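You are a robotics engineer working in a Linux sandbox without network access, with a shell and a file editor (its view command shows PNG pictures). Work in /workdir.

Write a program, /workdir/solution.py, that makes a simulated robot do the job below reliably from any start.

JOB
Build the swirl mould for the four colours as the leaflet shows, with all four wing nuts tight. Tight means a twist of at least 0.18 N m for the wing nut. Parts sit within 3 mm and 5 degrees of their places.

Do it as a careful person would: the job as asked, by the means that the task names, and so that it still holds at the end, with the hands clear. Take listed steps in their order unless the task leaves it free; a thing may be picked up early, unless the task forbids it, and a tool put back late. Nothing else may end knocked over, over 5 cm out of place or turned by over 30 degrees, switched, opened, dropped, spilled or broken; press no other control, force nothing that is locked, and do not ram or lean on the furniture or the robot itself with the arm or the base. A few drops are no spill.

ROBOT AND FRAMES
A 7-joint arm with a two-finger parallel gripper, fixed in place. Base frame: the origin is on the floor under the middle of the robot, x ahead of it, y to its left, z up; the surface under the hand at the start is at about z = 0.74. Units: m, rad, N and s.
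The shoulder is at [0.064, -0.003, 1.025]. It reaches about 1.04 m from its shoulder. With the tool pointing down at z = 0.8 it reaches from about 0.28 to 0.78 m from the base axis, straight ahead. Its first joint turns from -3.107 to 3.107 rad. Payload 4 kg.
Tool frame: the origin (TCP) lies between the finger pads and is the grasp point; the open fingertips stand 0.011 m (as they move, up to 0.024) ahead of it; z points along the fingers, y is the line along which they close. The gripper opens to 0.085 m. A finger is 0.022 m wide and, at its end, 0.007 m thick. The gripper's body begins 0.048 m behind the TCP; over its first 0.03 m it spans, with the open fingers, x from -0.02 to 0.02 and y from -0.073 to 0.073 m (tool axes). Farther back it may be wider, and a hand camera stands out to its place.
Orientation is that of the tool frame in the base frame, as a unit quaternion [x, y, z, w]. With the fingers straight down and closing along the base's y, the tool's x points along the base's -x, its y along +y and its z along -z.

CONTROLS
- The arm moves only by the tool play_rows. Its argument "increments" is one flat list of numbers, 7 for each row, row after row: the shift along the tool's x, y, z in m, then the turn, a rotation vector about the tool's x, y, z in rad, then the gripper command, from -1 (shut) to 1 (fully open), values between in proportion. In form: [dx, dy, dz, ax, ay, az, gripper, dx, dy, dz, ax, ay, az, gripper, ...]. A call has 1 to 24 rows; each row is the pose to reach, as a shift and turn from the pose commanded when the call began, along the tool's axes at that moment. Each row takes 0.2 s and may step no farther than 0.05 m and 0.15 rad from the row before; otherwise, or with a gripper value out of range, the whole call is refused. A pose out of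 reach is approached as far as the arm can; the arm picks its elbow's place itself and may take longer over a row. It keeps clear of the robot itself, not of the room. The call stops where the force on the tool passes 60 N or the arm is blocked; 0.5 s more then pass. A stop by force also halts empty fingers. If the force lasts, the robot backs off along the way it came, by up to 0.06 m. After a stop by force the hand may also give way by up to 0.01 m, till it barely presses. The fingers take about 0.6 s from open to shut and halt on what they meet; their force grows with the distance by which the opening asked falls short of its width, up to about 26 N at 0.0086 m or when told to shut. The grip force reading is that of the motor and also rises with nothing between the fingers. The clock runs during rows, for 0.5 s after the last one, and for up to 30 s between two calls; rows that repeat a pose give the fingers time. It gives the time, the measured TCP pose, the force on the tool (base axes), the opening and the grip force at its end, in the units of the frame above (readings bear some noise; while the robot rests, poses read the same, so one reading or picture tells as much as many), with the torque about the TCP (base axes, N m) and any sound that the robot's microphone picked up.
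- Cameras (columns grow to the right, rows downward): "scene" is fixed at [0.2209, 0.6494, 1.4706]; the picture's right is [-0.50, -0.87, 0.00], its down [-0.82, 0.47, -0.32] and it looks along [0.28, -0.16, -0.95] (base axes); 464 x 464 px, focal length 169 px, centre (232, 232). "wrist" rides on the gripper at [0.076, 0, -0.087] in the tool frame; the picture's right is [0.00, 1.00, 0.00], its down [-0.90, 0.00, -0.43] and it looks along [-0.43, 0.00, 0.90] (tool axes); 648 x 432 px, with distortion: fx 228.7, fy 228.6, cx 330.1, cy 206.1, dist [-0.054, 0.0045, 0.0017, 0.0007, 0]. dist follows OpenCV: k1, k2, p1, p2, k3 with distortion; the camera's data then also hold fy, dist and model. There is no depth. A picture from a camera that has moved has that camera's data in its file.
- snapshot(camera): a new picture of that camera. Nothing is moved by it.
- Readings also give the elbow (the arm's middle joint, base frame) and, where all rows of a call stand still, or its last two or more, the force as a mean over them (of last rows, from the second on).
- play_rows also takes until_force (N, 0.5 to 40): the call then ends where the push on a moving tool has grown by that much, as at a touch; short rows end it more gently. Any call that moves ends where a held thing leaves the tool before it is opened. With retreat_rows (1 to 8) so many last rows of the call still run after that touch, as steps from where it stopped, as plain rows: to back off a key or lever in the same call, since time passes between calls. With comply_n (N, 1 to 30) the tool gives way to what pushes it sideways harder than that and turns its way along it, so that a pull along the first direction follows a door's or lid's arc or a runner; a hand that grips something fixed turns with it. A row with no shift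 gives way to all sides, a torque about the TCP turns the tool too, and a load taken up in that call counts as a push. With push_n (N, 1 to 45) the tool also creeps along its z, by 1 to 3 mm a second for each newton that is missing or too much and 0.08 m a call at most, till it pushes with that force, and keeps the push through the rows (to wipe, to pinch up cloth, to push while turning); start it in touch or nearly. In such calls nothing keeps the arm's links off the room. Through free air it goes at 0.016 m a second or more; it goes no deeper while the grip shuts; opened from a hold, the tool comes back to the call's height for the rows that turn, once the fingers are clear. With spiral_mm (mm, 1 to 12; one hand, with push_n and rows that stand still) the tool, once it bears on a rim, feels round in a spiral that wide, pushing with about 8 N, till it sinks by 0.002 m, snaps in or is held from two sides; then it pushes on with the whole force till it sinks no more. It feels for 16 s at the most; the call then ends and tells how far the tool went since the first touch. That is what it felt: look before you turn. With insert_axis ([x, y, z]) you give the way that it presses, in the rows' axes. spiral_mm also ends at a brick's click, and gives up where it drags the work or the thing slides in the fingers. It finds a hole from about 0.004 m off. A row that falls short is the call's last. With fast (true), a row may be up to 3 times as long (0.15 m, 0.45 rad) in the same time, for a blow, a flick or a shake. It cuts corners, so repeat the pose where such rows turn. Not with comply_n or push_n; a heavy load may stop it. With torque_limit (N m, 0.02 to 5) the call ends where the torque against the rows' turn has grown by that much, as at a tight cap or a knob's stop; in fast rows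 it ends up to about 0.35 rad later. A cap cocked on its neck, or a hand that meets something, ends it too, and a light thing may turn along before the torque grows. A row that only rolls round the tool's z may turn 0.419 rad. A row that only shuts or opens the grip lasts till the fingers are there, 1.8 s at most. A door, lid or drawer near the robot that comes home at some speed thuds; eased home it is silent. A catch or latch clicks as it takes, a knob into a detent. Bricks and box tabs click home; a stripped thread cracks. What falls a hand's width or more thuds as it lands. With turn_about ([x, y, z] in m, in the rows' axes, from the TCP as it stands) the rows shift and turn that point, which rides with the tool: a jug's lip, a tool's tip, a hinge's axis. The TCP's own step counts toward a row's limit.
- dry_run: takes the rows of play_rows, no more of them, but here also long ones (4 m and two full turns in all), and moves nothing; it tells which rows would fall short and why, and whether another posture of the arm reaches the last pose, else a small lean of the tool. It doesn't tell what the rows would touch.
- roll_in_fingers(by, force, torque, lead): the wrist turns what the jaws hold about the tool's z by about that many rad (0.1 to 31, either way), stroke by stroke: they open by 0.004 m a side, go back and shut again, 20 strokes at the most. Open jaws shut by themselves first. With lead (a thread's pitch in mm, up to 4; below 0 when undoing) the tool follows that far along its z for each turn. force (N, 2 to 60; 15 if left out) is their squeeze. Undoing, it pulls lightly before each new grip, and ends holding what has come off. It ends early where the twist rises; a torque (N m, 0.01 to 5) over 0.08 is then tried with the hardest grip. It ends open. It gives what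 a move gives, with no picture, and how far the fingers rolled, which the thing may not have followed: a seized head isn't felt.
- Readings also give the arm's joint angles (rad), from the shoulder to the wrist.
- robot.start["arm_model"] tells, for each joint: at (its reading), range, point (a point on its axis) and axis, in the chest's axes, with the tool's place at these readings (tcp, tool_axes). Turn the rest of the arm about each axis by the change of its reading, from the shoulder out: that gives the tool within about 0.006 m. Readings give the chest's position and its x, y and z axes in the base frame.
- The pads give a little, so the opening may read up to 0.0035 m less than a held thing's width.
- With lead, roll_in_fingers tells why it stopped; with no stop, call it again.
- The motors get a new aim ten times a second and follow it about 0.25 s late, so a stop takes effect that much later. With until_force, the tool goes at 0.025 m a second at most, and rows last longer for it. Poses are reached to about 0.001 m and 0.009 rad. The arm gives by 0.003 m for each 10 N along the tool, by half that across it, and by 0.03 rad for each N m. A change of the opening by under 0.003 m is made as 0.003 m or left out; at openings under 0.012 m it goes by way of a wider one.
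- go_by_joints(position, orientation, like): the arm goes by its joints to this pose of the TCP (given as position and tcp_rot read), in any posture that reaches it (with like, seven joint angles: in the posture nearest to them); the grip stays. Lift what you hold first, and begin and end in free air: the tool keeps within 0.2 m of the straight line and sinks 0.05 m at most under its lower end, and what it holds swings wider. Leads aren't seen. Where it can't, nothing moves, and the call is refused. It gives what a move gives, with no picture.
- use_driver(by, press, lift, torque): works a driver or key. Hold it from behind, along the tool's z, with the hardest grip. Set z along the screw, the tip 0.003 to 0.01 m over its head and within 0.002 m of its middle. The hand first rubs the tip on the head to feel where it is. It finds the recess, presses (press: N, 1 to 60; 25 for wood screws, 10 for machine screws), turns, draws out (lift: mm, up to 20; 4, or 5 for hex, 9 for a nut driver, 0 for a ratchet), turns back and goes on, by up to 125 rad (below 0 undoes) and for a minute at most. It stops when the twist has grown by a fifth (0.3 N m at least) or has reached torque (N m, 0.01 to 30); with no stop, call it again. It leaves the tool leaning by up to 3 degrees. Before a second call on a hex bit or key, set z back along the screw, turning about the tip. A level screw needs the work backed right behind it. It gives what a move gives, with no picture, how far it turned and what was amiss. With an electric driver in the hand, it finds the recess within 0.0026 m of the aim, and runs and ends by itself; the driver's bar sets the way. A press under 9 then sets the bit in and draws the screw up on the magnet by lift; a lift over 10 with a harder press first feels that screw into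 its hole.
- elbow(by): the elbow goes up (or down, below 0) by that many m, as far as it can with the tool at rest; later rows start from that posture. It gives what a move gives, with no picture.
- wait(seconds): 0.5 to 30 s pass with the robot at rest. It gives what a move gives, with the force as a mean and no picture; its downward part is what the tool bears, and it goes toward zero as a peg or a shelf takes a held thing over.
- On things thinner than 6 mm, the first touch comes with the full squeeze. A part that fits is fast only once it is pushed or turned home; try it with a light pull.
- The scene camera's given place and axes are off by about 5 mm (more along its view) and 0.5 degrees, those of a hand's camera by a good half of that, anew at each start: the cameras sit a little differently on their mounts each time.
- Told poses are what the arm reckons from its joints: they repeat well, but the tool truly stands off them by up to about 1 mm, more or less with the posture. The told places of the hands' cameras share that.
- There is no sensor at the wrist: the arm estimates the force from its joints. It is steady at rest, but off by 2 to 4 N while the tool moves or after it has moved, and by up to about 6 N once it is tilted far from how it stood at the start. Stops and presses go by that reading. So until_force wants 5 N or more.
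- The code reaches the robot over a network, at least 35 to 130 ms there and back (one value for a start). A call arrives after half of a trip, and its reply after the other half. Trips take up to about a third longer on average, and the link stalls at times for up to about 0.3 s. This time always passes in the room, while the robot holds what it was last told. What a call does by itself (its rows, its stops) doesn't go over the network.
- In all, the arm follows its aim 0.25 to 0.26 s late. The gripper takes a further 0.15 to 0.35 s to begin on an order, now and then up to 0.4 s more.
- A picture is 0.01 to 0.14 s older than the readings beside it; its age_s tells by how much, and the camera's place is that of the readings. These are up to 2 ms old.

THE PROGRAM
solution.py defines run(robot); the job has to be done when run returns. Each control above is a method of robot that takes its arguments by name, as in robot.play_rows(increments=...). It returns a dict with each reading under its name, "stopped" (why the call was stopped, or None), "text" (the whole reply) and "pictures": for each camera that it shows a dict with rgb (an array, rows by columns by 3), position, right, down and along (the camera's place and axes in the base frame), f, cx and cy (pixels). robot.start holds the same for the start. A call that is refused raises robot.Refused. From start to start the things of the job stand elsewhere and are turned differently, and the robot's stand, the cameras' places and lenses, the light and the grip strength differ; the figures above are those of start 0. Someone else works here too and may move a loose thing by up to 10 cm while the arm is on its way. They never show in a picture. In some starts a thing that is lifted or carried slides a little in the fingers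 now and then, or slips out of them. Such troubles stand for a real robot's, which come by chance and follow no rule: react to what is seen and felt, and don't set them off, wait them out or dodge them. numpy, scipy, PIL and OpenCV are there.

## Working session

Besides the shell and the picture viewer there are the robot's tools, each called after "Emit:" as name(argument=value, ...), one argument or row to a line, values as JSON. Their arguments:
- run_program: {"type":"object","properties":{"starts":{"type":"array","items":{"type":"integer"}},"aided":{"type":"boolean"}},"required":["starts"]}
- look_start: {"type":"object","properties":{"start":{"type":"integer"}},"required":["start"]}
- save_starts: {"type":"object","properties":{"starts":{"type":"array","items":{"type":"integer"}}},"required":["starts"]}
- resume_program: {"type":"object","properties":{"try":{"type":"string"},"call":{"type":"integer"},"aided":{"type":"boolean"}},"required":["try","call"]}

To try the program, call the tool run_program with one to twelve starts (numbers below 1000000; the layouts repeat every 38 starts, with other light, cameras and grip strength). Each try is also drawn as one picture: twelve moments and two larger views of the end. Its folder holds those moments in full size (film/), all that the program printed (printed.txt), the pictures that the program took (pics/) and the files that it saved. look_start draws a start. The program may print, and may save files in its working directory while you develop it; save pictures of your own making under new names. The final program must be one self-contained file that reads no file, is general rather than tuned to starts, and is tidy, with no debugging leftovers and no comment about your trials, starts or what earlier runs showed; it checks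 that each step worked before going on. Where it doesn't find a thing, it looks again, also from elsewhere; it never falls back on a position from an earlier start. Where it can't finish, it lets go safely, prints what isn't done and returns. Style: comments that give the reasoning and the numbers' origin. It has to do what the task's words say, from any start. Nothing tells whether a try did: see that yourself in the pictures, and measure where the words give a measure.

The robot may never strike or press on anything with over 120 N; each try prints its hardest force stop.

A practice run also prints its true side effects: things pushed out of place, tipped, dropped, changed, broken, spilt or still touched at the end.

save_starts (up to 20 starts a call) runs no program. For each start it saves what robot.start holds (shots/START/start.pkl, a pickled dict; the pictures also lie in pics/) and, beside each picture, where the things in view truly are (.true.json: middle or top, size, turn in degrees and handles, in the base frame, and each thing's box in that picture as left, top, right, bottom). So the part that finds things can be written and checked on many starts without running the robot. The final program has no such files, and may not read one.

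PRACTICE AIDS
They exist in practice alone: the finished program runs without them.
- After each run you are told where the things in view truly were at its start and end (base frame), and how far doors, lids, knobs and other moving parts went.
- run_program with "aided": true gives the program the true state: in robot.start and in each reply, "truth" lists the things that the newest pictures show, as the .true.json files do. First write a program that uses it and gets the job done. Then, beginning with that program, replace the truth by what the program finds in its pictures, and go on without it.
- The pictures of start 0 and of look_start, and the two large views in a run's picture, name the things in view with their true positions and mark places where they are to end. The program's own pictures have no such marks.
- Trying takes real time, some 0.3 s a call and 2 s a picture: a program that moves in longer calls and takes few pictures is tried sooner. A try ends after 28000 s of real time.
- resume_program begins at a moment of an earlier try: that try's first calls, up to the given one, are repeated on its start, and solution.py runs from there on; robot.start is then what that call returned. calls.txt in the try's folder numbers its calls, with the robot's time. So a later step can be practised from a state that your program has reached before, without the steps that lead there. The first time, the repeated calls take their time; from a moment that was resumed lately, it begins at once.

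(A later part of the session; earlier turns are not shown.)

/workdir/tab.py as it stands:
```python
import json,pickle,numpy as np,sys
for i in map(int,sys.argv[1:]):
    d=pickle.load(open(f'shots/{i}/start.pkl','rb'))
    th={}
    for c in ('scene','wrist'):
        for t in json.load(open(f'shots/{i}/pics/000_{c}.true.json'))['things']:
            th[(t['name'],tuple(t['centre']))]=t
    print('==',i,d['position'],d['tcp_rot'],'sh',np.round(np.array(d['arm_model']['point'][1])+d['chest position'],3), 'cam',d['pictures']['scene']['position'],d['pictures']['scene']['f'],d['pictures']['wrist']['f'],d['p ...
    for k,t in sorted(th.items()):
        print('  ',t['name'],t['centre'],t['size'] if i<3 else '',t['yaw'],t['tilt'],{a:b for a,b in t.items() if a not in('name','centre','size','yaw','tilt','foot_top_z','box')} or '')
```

View /workdir/runs/003_start1/pics/000_wrist.png

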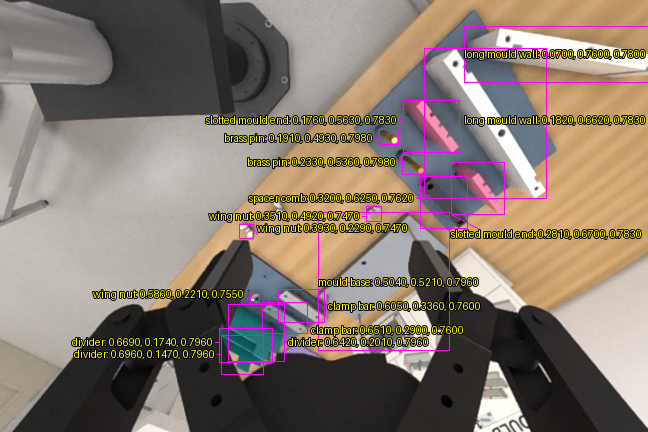

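```bash
cd /workdir; cat > tab2.py <<'E'
import json,pickle,numpy as np,sys
for i in range(38):
    d=pickle.load(open(f'shots/{i}/start.pkl','rb'))
    th={}
    for c in ('scene','wrist'):
        for t in json.load(open(f'shots/{i}/pics/000_{c}.true.json'))['things']:
            th[(t['name'],tuple(t['centre']))]=t
    T=list(th.values())
    g=lambda n:[t for t in T if t['name']==n]
    f=lambda t:f"({t['centre'][0]:.2f},{t['centre'][1]:.2f},{t['centre'][2]:.3f} y{t['yaw']:.0f} t{t['tilt']})"
    print(i,'P',np.round(d['position'],2),'base',*map(f,g('mould base')),'W',*map(f,g('long mould wall')),'C',*map(f,g('spacer comb')),'D',*map(f,g('divider')[-1:]))
    print('      N',*map(f,g('wing nut')), {t['name'] for t in T}-{'mould base','long mould wall','spacer comb','divider','wing nut','clamp bar','brass pin','slotted mould end','mould wall board','divider board'} or '')
E
python3 tab2.py
```

```text
0 P [0.29 0.33 1.05] base (0.51,0.45,0.796 y126 t0) W (0.08,0.66,0.782 y15 t6) (0.21,0.62,0.783 y45 t0) C (0.34,0.30,0.754 y164 t0) D (0.70,0.08,0.796 y45 t0)
      N (0.39,0.16,0.747 y158 t90) (0.57,0.16,0.755 y-156 t90) (0.40,0.22,0.747 y117 t90) 
1 P [0.22 0.41 1.07] base (0.50,0.52,0.796 y-40 t0) W (0.07,0.76,0.780 y-93 t3) (0.18,0.66,0.783 y46 t0) C (0.32,0.62,0.762 y46 t0) D (0.70,0.15,0.796 y45 t0)
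      N (0.39,0.23,0.747 y34 t90) (0.59,0.22,0.755 y174 t90) (0.35,0.49,0.747 y133 t90) 
2 P [ 0.49 -0.07  0.98] base (0.47,0.37,0.796 y-40 t0) W (0.11,0.64,0.782 y-154 t7) (0.15,0.53,0.783 y48 t0) C (0.29,0.46,0.762 y-137 t0) D (0.70,0.01,0.796 y45 t0)
      N (0.42,0.11,0.747 y71 t90) (0.57,0.06,0.758 y-50 t0) (0.44,0.18,0.747 y-167 t90) (0.56,-0.09,0.747 y169 t90) 
3 P [0.1  0.45 1.  ] base (0.53,0.41,0.796 y-41 t0) W (0.13,0.69,0.781 y-84 t3) (0.21,0.56,0.783 y50 t0) C (0.35,0.28,0.754 y-77 t0) D (0.73,0.04,0.796 y45 t0)
      N (0.79,-0.02,0.747 y75 t90) 
4 P [0.31 0.37 1.02] base (0.51,0.48,0.796 y-37 t0) W (0.11,0.75,0.781 y87 t3) (0.20,0.64,0.783 y46 t0) C (0.31,0.39,0.754 y76 t0) D (0.73,0.11,0.796 y45 t0)
      N (0.48,0.26,0.747 y-22 t90) (0.43,0.23,0.747 y-159 t90) 
5 P [ 0.44 -0.31  1.04] base (0.78,0.01,0.796 y-96 t0) W (0.75,0.55,0.775 y28 t0) (0.63,0.34,0.783 y2 t0) C (0.66,0.43,0.762 y-170 t0) D (0.65,-0.39,0.796 y0 t0)
      N (0.60,0.13,0.747 y-85 t90) (0.63,-0.25,0.755 y-108 t90) (0.51,-0.04,0.747 y50 t90) 
6 P [0.42 0.19 1.06] base (0.55,0.43,0.796 y-51 t0) W (0.09,0.73,0.775 y18 t0) (0.22,0.58,0.783 y-137 t0) C (0.35,0.30,0.754 y170 t0) D (0.77,0.08,0.796 y45 t0)
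      N (0.82,-0.03,0.747 y138 t90) (0.64,0.14,0.758 y-50 t0) (0.48,0.27,0.747 y31 t90) 
7 P [0.47 0.27 1.01] base (0.57,0.45,0.796 y-41 t0) W (0.15,0.77,0.775 y36 t0) (0.24,0.59,0.783 y47 t0) C (0.41,0.57,0.762 y33 t0) D (0.77,0.08,0.796 y43 t0)
      N (0.40,0.22,0.747 y39 t90) (0.64,0.14,0.758 y-52 t0) (0.39,0.39,0.747 y142 t90) 
8 P [0.28 0.38 1.08] base (0.50,0.52,0.796 y-50 t0) W (0.14,0.77,0.783 y61 t8) (0.19,0.68,0.783 y41 t0) C (0.32,0.34,0.754 y-171 t0) D (0.70,0.15,0.796 y45 t0)
      N (0.77,0.28,0.755 y-87 t90) (0.57,0.22,0.755 y153 t90) (0.38,0.27,0.747 y-136 t90) 
9 P [0.02 0.44 1.07] base (0.42,0.44,0.796 y-45 t0) W (0.05,0.66,0.783 y36 t0) (0.15,0.63,0.783 y46 t0) C (0.32,0.65,0.762 y-126 t0) D (0.66,0.12,0.796 y44 t0)
      N (0.28,0.29,0.747 y-174 t90) (0.53,0.18,0.758 y-51 t0) (0.26,0.43,0.747 y-146 t90) 
10 P [0.49 0.25 1.  ] base (0.50,0.38,0.796 y-38 t0) W (0.17,0.60,0.783 y44 t0) (0.21,0.54,0.783 y-146 t0) C D (0.73,0.04,0.796 y45 t0)
      N (0.44,0.15,0.747 y143 t90) (0.60,0.10,0.758 y-50 t0) (0.33,0.31,0.747 y125 t90) {'swirl mould leaflet'}
11 P [0.42 0.19 1.07] base (0.56,0.47,0.796 y-44 t0) W (0.15,0.71,0.750 y44 t90) (0.23,0.59,0.783 y44 t0) C (0.35,0.38,0.754 y-85 t0) D (0.76,0.08,0.796 y48 t0)
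      N (0.43,0.25,0.747 y-146 t90) (0.66,0.13,0.755 y-145 t90) (0.41,0.17,0.747 y-52 t90) 
12 P [0.35 0.32 1.  ] base (0.51,0.28,0.796 y54 t0) W (0.24,0.57,0.783 y19 t0) (0.24,0.46,0.783 y36 t0) C (0.39,0.45,0.762 y-144 t0) D (0.77,-0.07,0.796 y45 t0)
      N (0.47,0.05,0.747 y169 t90) (0.30,0.18,0.747 y37 t90) 
13 P [0.42 0.17 1.01] base (0.57,-0.09,0.796 y-82 t0) W (0.48,0.32,0.783 y174 t0) (0.45,0.25,0.783 y1 t0) C (0.32,-0.08,0.754 y-97 t0) D (0.45,-0.49,0.796 y0 t0)
      N (0.32,-0.21,0.747 y79 t90) (0.43,-0.34,0.755 y-89 t90) (0.38,-0.16,0.747 y-65 t90) 
14 P [0.45 0.1  1.04] base (0.51,0.49,0.796 y41 t0) W (0.14,0.70,0.783 y61 t7) (0.24,0.66,0.783 y39 t0) C (0.34,0.58,0.762 y-134 t0) D (0.77,0.16,0.796 y47 t0)
      N (0.75,0.08,0.747 y14 t105) (0.64,0.21,0.758 y-48 t0) (0.54,0.18,0.755 y82 t90) 
15 P [0.35 0.3  1.08] base (0.49,0.53,0.796 y-40 t0) W (0.10,0.80,0.781 y92 t3) (0.17,0.67,0.783 y42 t0) C (0.31,0.48,0.754 y18 t0) D (0.70,0.15,0.796 y45 t0)
      N (0.34,0.38,0.747 y119 t90) (0.57,0.21,0.758 y-50 t0) (0.48,0.34,0.747 y-75 t90) 
16 P [0.04 0.46 1.05] base (0.43,0.38,0.796 y-47 t0) W (0.09,0.76,0.775 y32 t0) (0.13,0.53,0.783 y41 t0) C (0.29,0.35,0.754 y140 t0) D (0.66,0.04,0.796 y45 t0)
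      N (0.34,0.16,0.747 y-36 t90) 
17 P [0.34 0.31 1.01] base (0.55,0.30,0.796 y-179 t0) W (0.23,0.57,0.783 y-133 t0) (0.26,0.51,0.783 y42 t0) C (0.40,0.46,0.762 y42 t0) D (0.80,-0.03,0.796 y45 t0)
      N (0.50,0.07,0.747 y151 t90) (0.59,-0.05,0.747 y-111 t96) (0.45,0.11,0.747 y-97 t90) 
18 P [0.27 0.37 1.07] base (0.50,0.38,0.796 y-49 t0) W (0.16,0.61,0.783 y45 t0) (0.20,0.59,0.783 y-138 t0) C (0.34,0.53,0.762 y45 t0) D (0.73,0.04,0.796 y45 t0)
      N (0.56,0.00,0.755 y108 t90) (0.39,0.18,0.747 y80 t90) (0.32,0.38,0.747 y-117 t90) 
19 P [ 0.5  -0.12  1.04] base (0.54,0.31,0.796 y48 t0) W (0.21,0.64,0.775 y42 t0) (0.29,0.48,0.783 y51 t0) C (0.39,0.17,0.754 y161 t0) D (0.80,-0.03,0.796 y45 t0)
      N (0.57,-0.03,0.748 y-48 t128) (0.67,0.03,0.758 y-50 t0) (0.57,0.16,0.747 y9 t90) 
20 P [0.3  0.34 0.99] base (0.47,0.36,0.796 y137 t0) W (0.19,0.72,0.775 y25 t0) (0.15,0.54,0.783 y-133 t0) C (0.31,0.28,0.754 y-90 t0) D (0.70,0.01,0.796 y47 t0)
      N (0.55,-0.07,0.747 y158 t90) (0.57,0.07,0.758 y-48 t0) (0.47,0.16,0.747 y-45 t90) 
21 P [0.54 0.05 1.  ] base (0.42,0.37,0.796 y-49 t0) W (0.10,0.70,0.775 y50 t0) (0.17,0.55,0.783 y40 t0) C (0.29,0.53,0.762 y46 t0) D (0.66,0.04,0.796 y45 t0)
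      N (0.55,0.12,0.755 y-27 t90) (0.38,0.19,0.747 y30 t90) (0.78,0.07,0.747 y154 t90) 
22 P [0.47 0.27 1.01] base (0.41,0.36,0.796 y70 t0) W (0.10,0.63,0.783 y40 t0) (0.11,0.56,0.783 y43 t0) C (0.29,0.54,0.762 y-156 t0) D (0.66,0.04,0.796 y45 t0)
      N (0.41,0.09,0.755 y-87 t90) (0.53,0.10,0.758 y-50 t0) (0.33,0.17,0.747 y140 t90) (0.26,0.23,0.747 y-87 t90) 
23 P [0.25 0.4  1.03] base (0.56,0.33,0.796 y-46 t0) W (0.23,0.55,0.783 y41 t0) (0.27,0.50,0.783 y41 t0) C (0.42,0.25,0.754 y-123 t0) D (0.79,-0.04,0.796 y42 t0)
      N (0.33,0.24,0.747 y-89 t90) (0.68,0.04,0.755 y-7 t90) (0.53,0.13,0.747 y141 t90) 
24 P [0.37 0.28 0.99] base (0.53,-0.05,0.796 y-91 t0) W (0.42,0.40,0.783 y10 t0) (0.46,0.31,0.783 y-161 t0) C (0.37,0.03,0.754 y-174 t0) D (0.45,-0.44,0.796 y0 t0)
      N (0.33,0.09,0.747 y92 t90) (0.40,-0.30,0.758 y-95 t0) (0.29,-0.12,0.747 y167 t90) 
25 P [0.41 0.15 1.08] base (0.42,0.37,0.796 y-43 t0) W (0.04,0.67,0.780 y166 t2) (0.15,0.57,0.783 y47 t0) C (0.28,0.32,0.754 y-77 t0) D (0.66,0.04,0.796 y45 t0)
      N (0.42,0.22,0.747 y55 t90) (0.53,0.10,0.758 y-50 t0) (0.33,0.23,0.747 y-102 t90) 
26 P [0.26 0.38 1.07] base (0.54,0.49,0.796 y-41 t0) W (0.21,0.72,0.783 y42 t0) (0.18,0.61,0.783 y41 t0) C (0.35,0.38,0.754 y-13 t0) D (0.73,0.11,0.796 y45 t0)
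      N (0.43,0.28,0.747 y-25 t90) (0.61,0.20,0.755 y-6 t90) (0.40,0.24,0.747 y169 t90) 
27 P [0.45 0.07 1.09] base (0.47,0.35,0.796 y-25 t0) W (0.04,0.62,0.780 y4 t3) (0.17,0.53,0.783 y45 t0) C (0.34,0.17,0.754 y92 t0) D (0.70,0.01,0.796 y45 t0)
      N (0.42,0.03,0.747 y-19 t90) (0.57,0.06,0.758 y-50 t0) (0.53,-0.09,0.747 y-51 t90) 
28 P [0.42 0.07 1.08] base (0.51,0.33,0.796 y-54 t0) W (0.10,0.64,0.780 y92 t3) (0.19,0.50,0.783 y46 t0) C (0.39,0.52,0.761 y-158 t11) D (0.73,-0.03,0.796 y45 t0)
      N (0.52,0.15,0.747 y172 t90) (0.63,0.04,0.755 y167 t90) (0.36,0.15,0.747 y160 t90) 
29 P [0.44 0.11 1.02] base (0.51,0.38,0.796 y-47 t0) W (0.16,0.72,0.775 y58 t0) (0.22,0.57,0.783 y45 t0) C (0.47,0.58,0.754 y-55 t0) D (0.73,0.04,0.796 y45 t0)
      N (0.40,0.20,0.747 y149 t90) (0.61,0.13,0.755 y131 t90) (0.51,0.02,0.747 y-86 t90) 
30 P [0.46 0.04 1.04] base (0.49,0.44,0.796 y116 t0) W (0.10,0.72,0.780 y27 t5) (0.21,0.64,0.783 y45 t0) C (0.26,0.41,0.754 y105 t0) D (0.73,0.11,0.796 y45 t0)
      N (0.35,0.35,0.747 y-5 t90) (0.60,0.17,0.758 y-50 t0) (0.44,0.27,0.747 y-99 t90) 
31 P [0.14 0.42 1.07] base (0.52,0.40,0.796 y64 t0) W (0.13,0.67,0.780 y82 t3) (0.25,0.57,0.783 y46 t0) C (0.44,0.56,0.762 y-154 t0) D (0.80,0.05,0.796 y46 t0)
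      N (0.68,0.33,0.747 y146 t90) (0.53,0.11,0.747 y-71 t113) 
32 P [0.24 0.39 1.09] base (0.56,0.37,0.796 y-45 t0) W (0.13,0.65,0.775 y-129 t0) (0.25,0.54,0.783 y43 t0) C (0.39,0.33,0.754 y-65 t0) D (0.77,0.02,0.796 y45 t0)
      N (0.56,-0.04,0.747 y4 t90) (0.41,0.14,0.747 y-35 t90) (0.34,0.22,0.747 y172 t90) 
33 P [0.48 0.25 1.04] base (0.56,0.33,0.796 y-48 t0) W (0.10,0.56,0.775 y60 t0) (0.22,0.46,0.783 y51 t0) C (0.40,0.15,0.754 y80 t0) D (0.77,-0.07,0.796 y45 t0)
      N (0.64,-0.01,0.758 y-50 t0) (0.50,-0.02,0.750 y14 t114) (0.55,0.13,0.747 y-23 t90) 
34 P [0.45 0.09 1.03] base (0.54,0.38,0.796 y63 t0) W (0.12,0.69,0.775 y46 t0) (0.24,0.58,0.783 y48 t0) C (0.47,0.55,0.754 y79 t0) D (0.77,0.08,0.796 y45 t0)
      N (0.80,-0.04,0.747 y-121 t90) (0.64,0.14,0.758 y-50 t0) (0.87,0.04,0.747 y40 t90) 
35 P [0.35 0.3  1.06] base (0.47,0.38,0.796 y22 t0) W (0.08,0.66,0.781 y-169 t4) (0.18,0.58,0.783 y41 t0) C (0.35,0.49,0.751 y36 t90) D (0.70,0.08,0.796 y45 t0)
      N (0.46,0.09,0.749 y142 t82) (0.57,0.15,0.755 y-160 t90) (0.35,0.23,0.747 y27 t90) 
36 P [0.46 0.03 1.09] base (0.46,0.50,0.796 y-46 t0) W (0.01,0.69,0.780 y18 t4) (0.15,0.63,0.783 y45 t0) C (0.27,0.49,0.758 y141 t7) D (0.67,0.12,0.796 y48 t0)
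      N (0.35,0.31,0.747 y41 t90) (0.56,0.20,0.755 y140 t90) (0.26,0.42,0.747 y108 t90) (0.44,0.16,0.755 y79 t90) 
37 P [0.45 0.13 1.05] base (0.50,-0.13,0.796 y-23 t0) W (0.55,0.25,0.783 y-179 t0) (0.43,0.18,0.783 y-4 t0) C (0.29,-0.07,0.754 y-87 t0) D (0.45,-0.54,0.796 y0 t0)
      N (0.52,-0.60,0.747 y109 t90) (0.40,-0.41,0.758 y-95 t0) (0.29,-0.23,0.747 y-34 t90) 
```

```bash
cd /workdir; python3 tab.py 10 11; grep -h -o '"name": "[a-z ]*"' shots/*/pics/*.true.json | sort | uniq -c; python3 - <<'E'
import json,glob
for f in sorted(glob.glob('shots/*/pics/*.true.json')):
    for t in json.load(open(f))['things']:
        if 'leaflet' in t['name'] or 'wall board' in t['name']: print(f,t)
E
```

```text
== 10 [0.4852, 0.2451, 1.0019] [0.0, 1.0, 0.001, 0.0] sh [ 0.062 -0.005  1.025] cam [ 0.3995 -0.6468  1.4727] 185.3 228.7 (432, 648, 3)
   clamp bar [0.641, 0.23, 0.76]  -45.0 0 
   clamp bar [0.687, 0.184, 0.76]  -45.0 0 
   divider [0.677, 0.095, 0.796]  45.0 0 
   divider [0.704, 0.068, 0.796]  -135.0 0 
   divider [0.731, 0.041, 0.796]  45.0 0 
   divider board [0.658, 0.114, 0.753]  -45.0 0 
   long mould wall [0.17, 0.603, 0.783]  44.0 0 
   long mould wall [0.207, 0.542, 0.783]  -146.0 0 
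   mould base [0.503, 0.377, 0.796]  -38.0 0 
   slotted mould end [0.207, 0.457, 0.783]  44.0 0 
   slotted mould end [0.315, 0.561, 0.783]  44.0 0 
   swirl mould leaflet [0.735, 0.561, 0.873]  -45.0 0 
   wing nut [0.329, 0.31, 0.747]  125.0 90 
   wing nut [0.439, 0.154, 0.747]  143.0 90 
   wing nut [0.602, 0.1, 0.758]  -50.0 0 
== 11 [0.4199, 0.1869, 1.0722] [0.0, 1.0, 0.0, 0.0] sh [ 0.06  -0.005  1.025] cam [ 0.2215 -0.4969  1.3131] 187.8 228.7 (432, 648, 3)
   brass pin [0.23, 0.418, 0.798]  -46.0 0 
   brass pin [0.273, 0.46, 0.798]  -46.0 0 
   clamp bar [0.66, 0.265, 0.76]  -42.0 0 
   clamp bar [0.709, 0.222, 0.76]  -42.0 0 
   divider [0.705, 0.131, 0.796]  48.0 0 
   divider [0.734, 0.106, 0.796]  -132.0 0 
   divider [0.762, 0.081, 0.796]  48.0 0 
   long mould wall [0.155, 0.713, 0.75]  44.0 90 
   long mould wall [0.225, 0.587, 0.783]  44.0 0 
   mould base [0.555, 0.466, 0.796]  -44.0 0 
   slotted mould end [0.217, 0.489, 0.783]  44.0 0 
   slotted mould end [0.324, 0.593, 0.783]  44.0 0 
   spacer comb [0.352, 0.384, 0.754]  -85.0 0 
   wing nut [0.41, 0.172, 0.747]  -52.0 90 
   wing nut [0.426, 0.253, 0.747]  -146.0 90 
   wing nut [0.664, 0.132, 0.755]  -145.0 90 
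    132 "name": "brass pin"
    152 "name": "clamp bar"
     10 "name": "divider board"
    228 "name": "divider"
    152 "name": "long mould wall"
     76 "name": "mould base"
     10 "name": "mould wall board"
    152 "name": "slotted mould end"
     74 "name": "spacer comb"
      2 "name": "swirl mould leaflet"
    220 "name": "wing nut"
shots/10/pics/000_scene.true.json {'name': 'swirl mould leaflet', 'centre': [0.735, 0.561, 0.873], 'size': [0.42, 0.193, 0.265], 'yaw': -45.0, 'tilt': 0, 'foot_top_z': [0.74, 1.005], 'box': [276, 228, 348, 292]}
shots/10/pics/000_wrist.true.json {'name': 'swirl mould leaflet', 'centre': [0.735, 0.561, 0.873], 'size': [0.42, 0.193, 0.265], 'yaw': -45.0, 'tilt': 0, 'foot_top_z': [0.74, 1.005], 'box': [373, 177, 676, 454]}
shots/12/pics/000_scene.true.json {'name': 'mould wall board', 'centre': [0.257, 0.432, 0.756], 'size': [0.25, 0.3, 0.033], 'yaw': -54.0, 'tilt': 0, 'foot_top_z': [0.74, 0.773], 'box': [152, 264, 208, 292]}
shots/12/pics/000_wrist.true.json {'name': 'mould wall board', 'centre': [0.257, 0.432, 0.756], 'size': [0.25, 0.3, 0.033], 'yaw': -54.0, 'tilt': 0, 'foot_top_z': [0.74, 0.773], 'box': [262, -38, 510, 219]}
shots/16/pics/000_scene.true.json {'name': 'mould wall board', 'centre': [0.157, 0.532, 0.756], 'size': [0.25, 0.3, 0.033], 'yaw': -43.0, 'tilt': 0, 'foot_top_z': [0.74, 0.773], 'box': [178, 186, 249, 228]}
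shots/16/pics/000_wrist.true.json {'name': 'mould wall board', 'centre': [0.157, 0.532, 0.756], 'size': [0.25, 0.3, 0.033], 'yaw': -43.0, 'tilt': 0, 'foot_top_z': [0.74, 0.773], 'box': [270, 103, 467, 288]}
shots/3/pics/000_scene.true.json {'name': 'mould wall board', 'centre': [0.229, 0.545, 0.756], 'size': [0.25, 0.3, 0.033], 'yaw': -40.0, 'tilt': 0, 'foot_top_z': [0.74, 0.773], 'box': [142, 194, 212, 229]}
shots/3/pics/000_wrist.true.json {'name': 'mould wall board', 'centre': [0.229, 0.545, 0.756], 'size': [0.25, 0.3, 0.033], 'yaw': -40.0, 'tilt': 0, 'foot_top_z': [0.74, 0.773], 'box': [274, 112, 489, 306]}
shots/31/pics/000_scene.true.json {'name': 'mould wall board', 'centre': [0.271, 0.546, 0.756], 'size': [0.25, 0.3, 0.033], 'yaw': -44.0, 'tilt': 0, 'foot_top_z': [0.74, 0.773], 'box': [128, 194, 205, 227]}
shots/31/pics/000_wrist.true.json {'name': 'mould wall board', 'centre': [0.271, 0.546, 0.756], 'size': [0.25, 0.3, 0.033], 'yaw': -44.0, 'tilt': 0, 'foot_top_z': [0.74, 0.773], 'box': [295, 107, 484, 280]}
shots/4/pics/000_scene.true.json {'name': 'mould wall board', 'centre': [0.217, 0.619, 0.756], 'size': [0.25, 0.3, 0.033], 'yaw': -44.0, 'tilt': 0, 'foot_top_z': [0.74, 0.773], 'box': [155, 174, 215, 198]}
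shots/4/pics/000_wrist.true.json {'name': 'mould wall board', 'centre': [0.217, 0.619, 0.756], 'size': [0.25, 0.3, 0.033], 'yaw': -44.0, 'tilt': 0, 'foot_top_z': [0.74, 0.773], 'box': [370, -39, 624, 208]}
```

```bash
cd /workdir; cat > explib.py <<'E'
import numpy as np, pickle, cv2
from scipy.spatial.transform import Rotation as Rot
def Rz(a): return Rot.from_rotvec([0,0,a]).as_matrix()
def down(yaw, lean=0.0):
    """tool down; -x of tool along yaw; lean>0 tips fingers toward yaw"""
    R=Rz(yaw)@np.diag([-1.,1,-1])
    return R@Rot.from_rotvec([0,-lean,0]).as_matrix()
class A:
    def __init__(s,robot):
        s.r=robot; s.last=robot.start; s.g=1.0; s.n=0
        s.p=np.array(s.last['position']); s.R=Rot.from_quat(s.last['tcp_rot']).as_matrix()
    def upd(s,o):
        s.last=o; s.p=np.array(o['position']); s.R=Rot.from_quat(o['tcp_rot']).as_matrix(); return o
    def move(s,p,R=None,g=None,step=0.04,ang=0.14,**kw):
        R=s.R if R is None else R
        if g is not None: s.g=g
        p=np.array(p,float)
        while True:
            d=s.R.T@(p-s.p); rv=Rot.from_matrix(s.R.T@R).as_rotvec()
            n=max(1,int(np.ceil(max(np.linalg.norm(d)/step,np.linalg.norm(rv)/ang))))
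            rows=[[*(d*k/n),*(rv*k/n),s.g] for k in range(1,min(n,24)+1)]
            o=s.upd(s.r.play_rows(increments=[float(x) for r in rows for x in r],**kw))
            if n<=24 or o['stopped']: break
        print('move',np.round(p,4),'->',np.round(s.p,4),o['stopped'],o['force'],o['opening'],list(o.get('pictures',{})))
        return o
    def snap(s,name,cam='wrist'):
        o=s.r.snapshot(camera=cam)
        pickle.dump(o,open(f'{name}.pkl','wb'))
        return o
E
cat explib.py > solution.py; cat >> solution.py <<'E'
def run(robot):
    a=A(robot)
    yaw=np.radians(45); u=np.array([np.cos(yaw),np.sin(yaw),0]); v=np.array([-u[1],u[0],0])
    c=np.array([0.715,0.54,0.873])
    R=down(yaw,np.radians(55))
    z=R[:,2]; x=R[:,0]
    o=a.move(a.p+[0,0,0.05],R)
    print(o['text'])
    k=0
    for dist,dv,dx in [(0.25,0,0),(0.16,0.1,0.05),(0.16,0,0.05),(0.16,-0.1,0.05),(0.16,-0.1,-0.03),(0.16,0,-0.03),(0.16,0.1,-0.03)]:
        cam=c-z*dist+v*dv+x*dx
        p=cam-R@np.array([0.076,0,-0.087])
        p[2]=max(p[2],0.89)
        a.move(p,R)
        o=a.snap(f'leaf{k}');k+=1
    print(o['text'], o.keys())
E
```

```text
(no output)
```

Emit:
run_program(
  starts=[10],
  aided=true,
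)

```text
start 10: the program ran to its end; ended at 15 s after 15 calls; force stops 0; side effects: none; picture: runs/004_start10/film.png
truly, at the start (base frame, m): mould base middle [0.503, 0.377, 0.796], turned -38.0 degrees; long mould wall middle [0.17, 0.603, 0.783], turned 44.0 degrees; long mould wall middle [0.207, 0.542, 0.783], turned -146.0 degrees; slotted mould end middle [0.207, 0.457, 0.783], turned 44.0 degrees; slotted mould end middle [0.315, 0.561, 0.783], turned 44.0 degrees; divider middle [0.677, 0.095, 0.796], turned 45.0 degrees; divider middle [0.704, 0.068, 0.796], turned -135.0 degrees; divider middle [0.731, 0.041, 0.796], turned 45.0 degrees; clamp bar middle [0.641, 0.23, 0.76], turned -45.0 degrees; clamp bar middle [0.687, 0.184, 0.76], turned -45.0 degrees; wing nut middle [0.439, 0.154, 0.747], turned 143.0 degrees; wing nut middle [0.602, 0.1, 0.758], turned -50.0 degrees; wing nut middle [0.329, 0.31, 0.747], turned 125.0 degrees; divider board middle [0.658, 0.114, 0.753], turned -45.0 degrees; swirl mould leaflet middle [0.735, 0.561, 0.873], turned -45.0 degrees
truly, at the end (base frame, m): mould base middle [0.503, 0.377, 0.796], turned -38.0 degrees; long mould wall middle [0.17, 0.603, 0.783], turned 44.0 degrees; long mould wall middle [0.207, 0.542, 0.783], turned -146.0 degrees; slotted mould end middle [0.207, 0.457, 0.783], turned 44.0 degrees; slotted mould end middle [0.315, 0.561, 0.783], turned 44.0 degrees; divider middle [0.677, 0.095, 0.796], turned 45.0 degrees; divider middle [0.704, 0.068, 0.796], turned -135.0 degrees; divider middle [0.731, 0.041, 0.796], turned 45.0 degrees; clamp bar middle [0.641, 0.23, 0.76], turned -45.0 degrees; clamp bar middle [0.687, 0.184, 0.76], turned -45.0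 degrees; swirl mould leaflet middle [0.735, 0.561, 0.873], turned -45.0 degrees
move [0.4852 0.2451 1.0519] -> [0.4853 0.2449 1.0526] None [1.2, -1.5, -1.1] 0.0853 []
time_s: 2.9
position: [0.4853, 0.2449, 1.0526]
tcp_rot: [-0.339, 0.819, 0.177, 0.427]
force: [1.2, -1.5, -1.1]
ft_torque: [-0.14, -0.15, 0.12]
opening: 0.0853
finger_force: 0.0
joint angles: [-0.909, 0.34, -1.417, 2.238, 0.501, -0.063, 3.081]
elbow: [0.1341, -0.1129, 1.4241]
joints allow a turn about the tool's z of: [6.283, -0.873]
chest position: [-0.0, 0.0, 1.0246]
chest axes: [[1.0, 0.0, 0.0], [0.0, 1.0, 0.0], [0.0, 0.0, 1.0]]
move [0.6514 0.4764 1.0287] -> [0.6508 0.4775 1.0277] None [1.7, -2.9, -0.3] 0.0853 []
move [0.6126 0.579  0.9362] -> [0.6142 0.5771 0.9353] None [0.0, -2.0, 0.3] 0.0853 []
move [0.6833 0.5083 0.9362] -> [0.6821 0.5088 0.9375] None [0.1, -2.4, -0.1] 0.0853 []
move [0.754  0.4376 0.9362] -> [0.7554 0.436  0.9358] None [0.3, -2.2, -0.5] 0.0853 []
move [0.7864 0.47   1.0017] -> [0.7856 0.4716 1.0025] None [1.2, -2.0, -1.5] 0.0853 []
move [0.7157 0.5407 1.0017] -> [0.7156 0.5404 1.0016] None [1.6, -2.8, -0.5] 0.0853 []
move [0.645  0.6114 1.0017] -> [0.6448 0.6117 1.002 ] None [0.6, -2.1, 0.5] 0.0853 []
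taken dict_keys(['stopped', 'text', 'taken', 'truth', 'pictures'])
```

```bash
cd /workdir; ls -R runs/004_start10 | head -60; cat runs/004_start10/calls.txt; python3 -c "
import cv2,glob,numpy as np
f=sorted(glob.glob('runs/004_start10/pics/*wrist.png'))
ims=[cv2.imread(x) for x in f][-7:]
ims.append(ims[0]*0)
cv2.imwrite('v/a.png',np.vstack([np.hstack(ims[i*2:i*2+2]) for i in range(4)]))
"
```

```text
runs/004_start10:
calls.txt
film
film.png
leaf0.pkl
leaf1.pkl
leaf2.pkl
leaf3.pkl
leaf4.pkl
leaf5.pkl
leaf6.pkl
pics
printed.txt
solution.py

runs/004_start10/film:
00_0s.png
01_0s.png
02_5s.png
03_5s.png
04_5s.png
05_5s.png
06_12s.png
07_12s.png
08_12s.png
09_12s.png
10_15s.png
11_15s.png

runs/004_start10/pics:
000_scene.json
000_scene.png
000_wrist.json
000_wrist.png
004_wrist.json
004_wrist.png
006_wrist.json
006_wrist.png
008_wrist.json
008_wrist.png
010_wrist.json
010_wrist.png
013_wrist.json
013_wrist.png
015_wrist.json
015_wrist.png
017_wrist.json
017_wrist.png
1 2.9 s play_rows
2 5.2 s play_rows
3 5.3 s snapshot
4 7.4 s play_rows
5 7.5 s snapshot
6 8.6 s play_rows
7 8.7 s snapshot
8 10.1 s play_rows
9 10.1 s snapshot
10 12.0 s play_rows
11 12.1 s snapshot
12 14.0 s play_rows
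13 14.1 s snapshot
14 15.4 s play_rows
15 15.4 s snapshot
```

View /workdir/v/a.png

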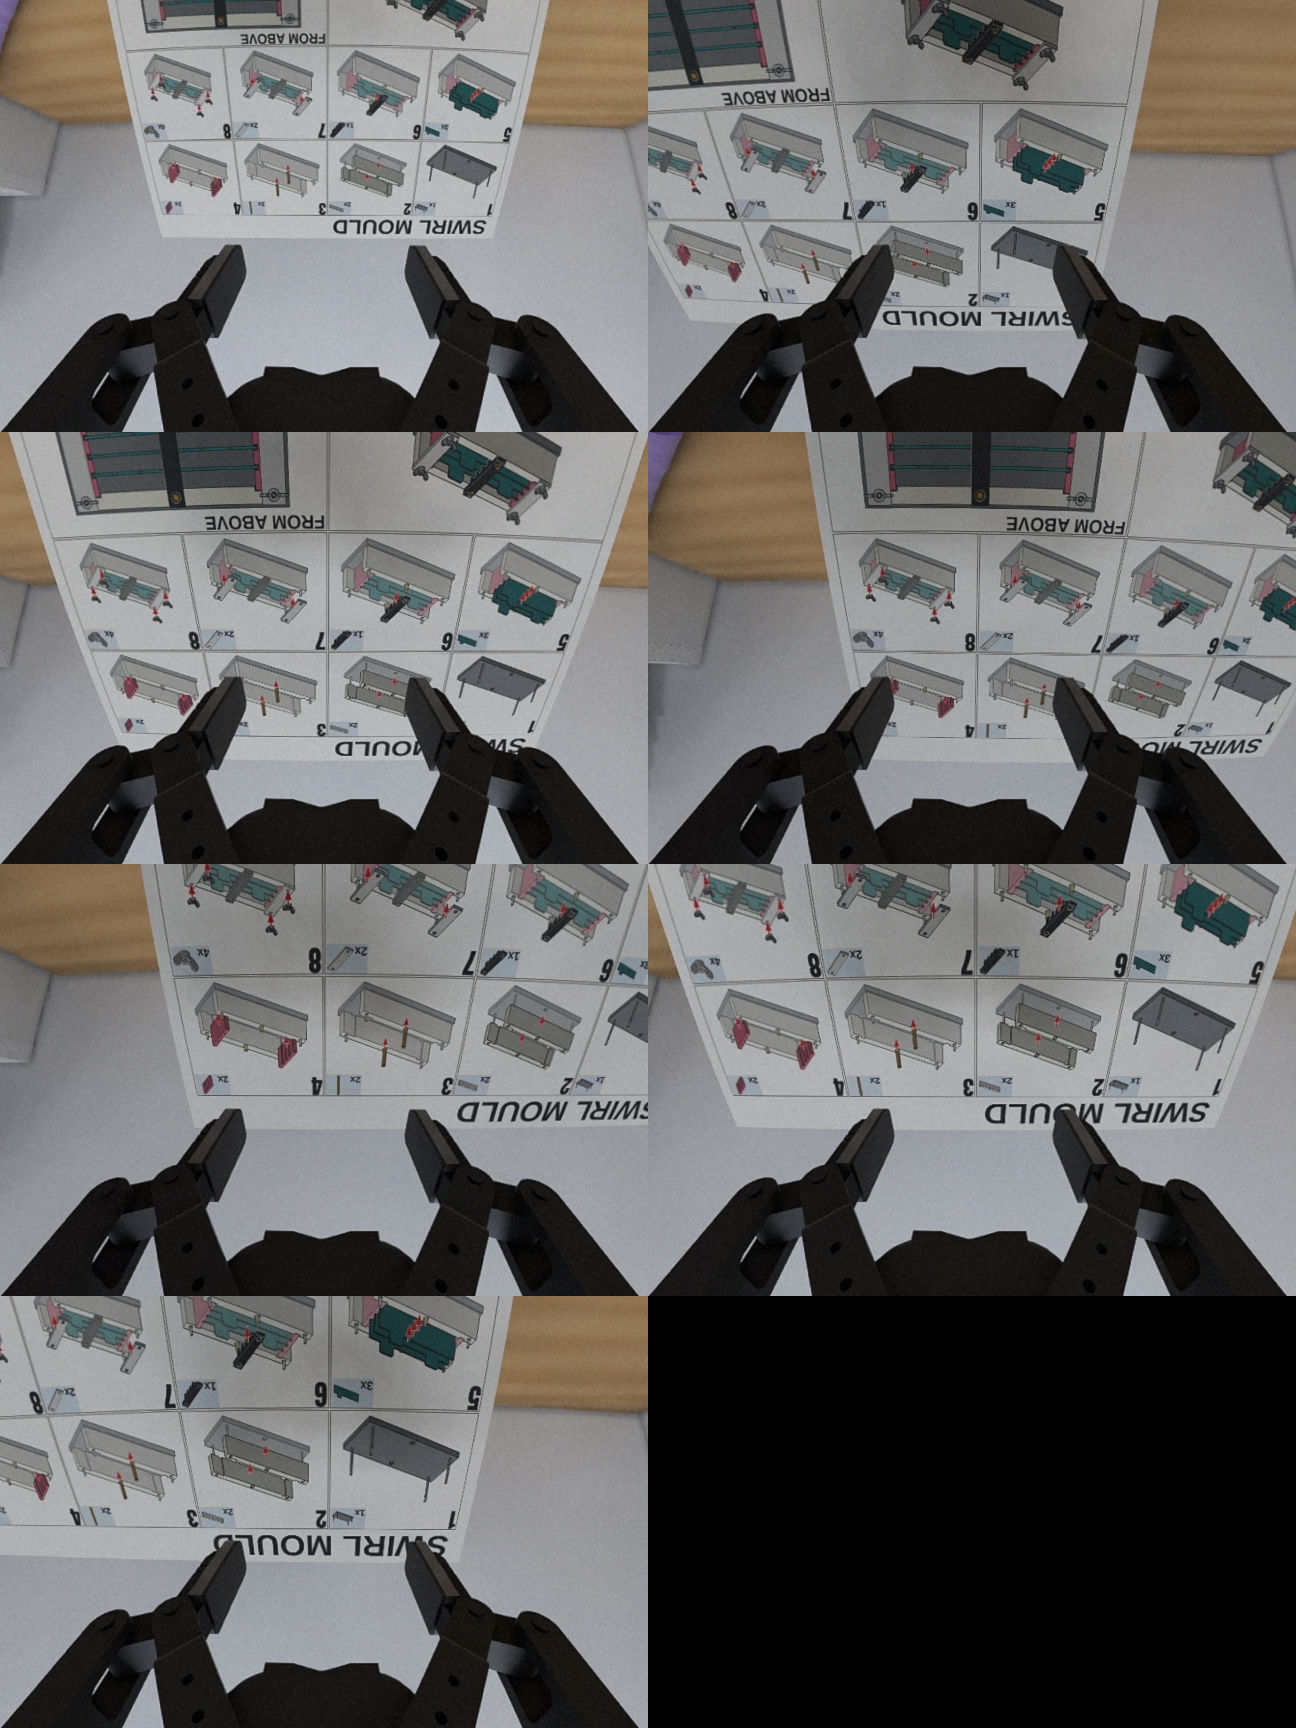

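```bash
cd /workdir; python3 -c "
import cv2,glob,numpy as np
f=sorted(glob.glob('runs/004_start10/pics/*wrist.png'))
ims=[cv2.imread(x)[::-1,::-1] for x in f][-7:]
def z(im,x0,x1,y0,y1,s): return cv2.convertScaleAbs(cv2.resize(im[y0:y1,x0:x1],None,fx=s,fy=s,interpolation=cv2.INTER_CUBIC),alpha=1.5)
a=z(ims[2],30,610,200,432,3)
b=z(ims[5],30,610,170,432,3)
cv2.imwrite('v/a.png',np.vstack([b,a]))
"
```

```text
(no output)
```

View /workdir/v/a.png

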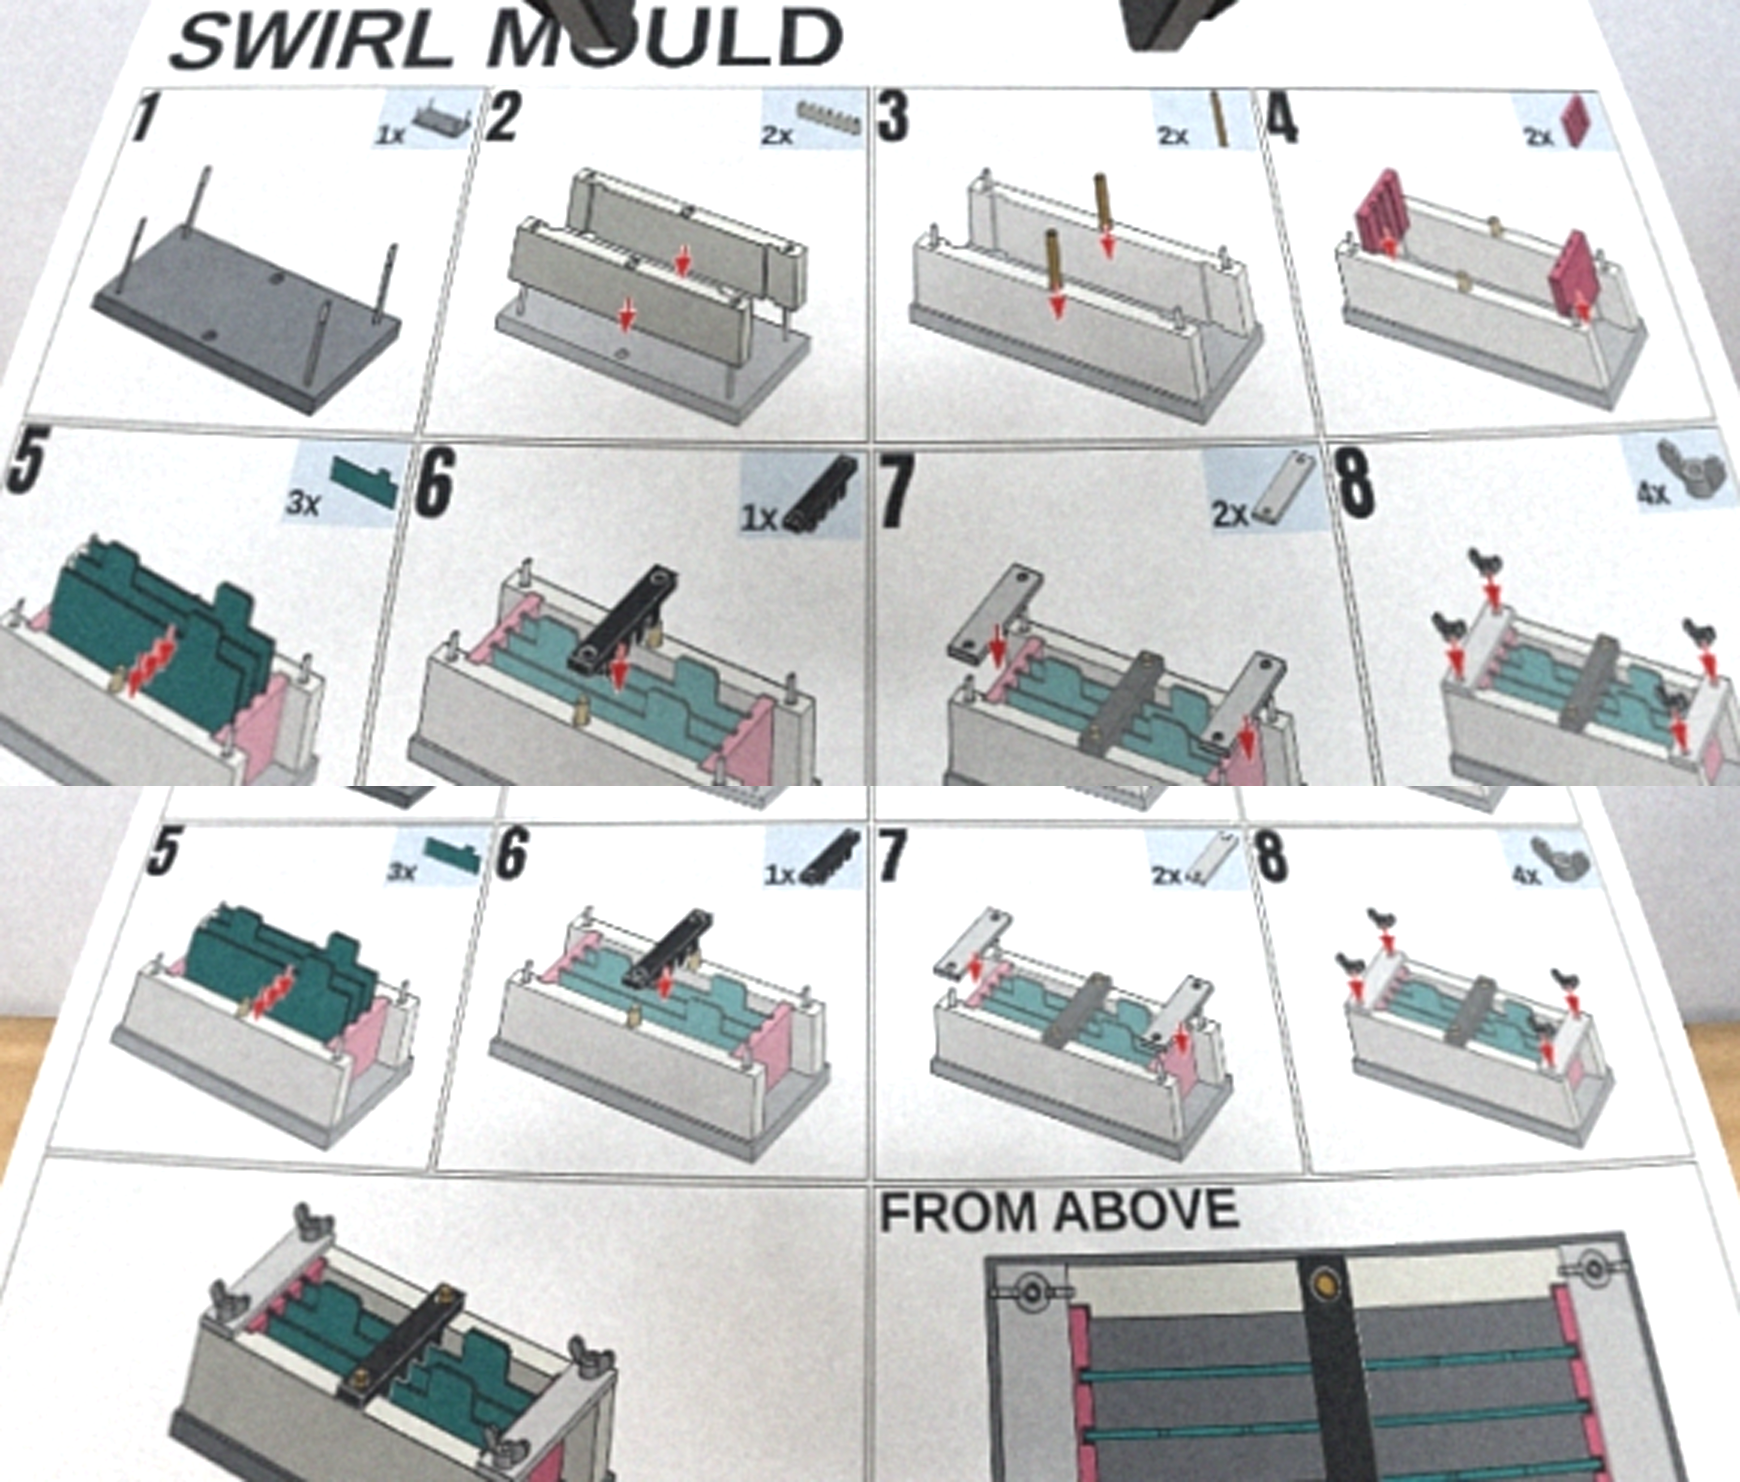

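```bash
cd /workdir; cat explib.py > solution.py; cat >> solution.py <<'E'
def run(robot):
    a=A(robot)
    print(robot.start['truth'])
    k=0
    def view(name,target,yaw,dist,lean=0):
        R=down(np.radians(yaw),np.radians(lean))
        # look along tool z leaning 12 deg toward the camera axis
        d=R@np.array([-0.15,0,0.99])
        cam=np.array(target)-d*dist
        p=cam-R@np.array([0.076,0,-0.087])
        if p[2]<0.875 and lean!=0: p[2]=0.875
        a.move([a.p[0],a.p[1],max(a.p[2],0.93)])
        a.move([p[0],p[1],max(p[2],0.93)],R)
        a.move(p,R)
        a.snap(name)
    view('base0',[0.511,0.451,0.76],36,0.25)
    view('base1',[0.511-0.075,0.451+0.1,0.85],36,0.125)
    view('base2',[0.511+0.075,0.451-0.1,0.85],36,0.125)
    view('wall0',[0.215,0.617,0.818],135,0.17)
    view('wall1',[0.215+0.08,0.617+0.08,0.818],135,0.135)
    view('end0',[0.273,0.596,0.818],128,0.135)
    view('end1',[0.273,0.596,0.818],38,0.135)
    view('pin0',[0.185,0.45,0.83],40,0.14)
    view('comb0',[0.342,0.305,0.76],74,0.14)
    view('comb1',[0.342,0.305,0.76],74,0.2,25)
    view('nut0',[0.404,0.219,0.75],27,0.115)
    view('nut1',[0.404,0.219,0.75],-63,0.115)
    view('nut2',[0.404,0.219,0.75],117,0.115)
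    view('bar0',[0.628,0.243,0.76],45,0.16)
    view('bar1',[0.628,0.243,0.76],-45,0.2)
    view('div0',[0.669,0.103,0.82],-45,0.2)
    view('div1',[0.642,0.13,0.80],-45,0.2,30)
    view('div2',[0.669,0.103,0.82],45,0.18)
E
```

```text
(no output)
```

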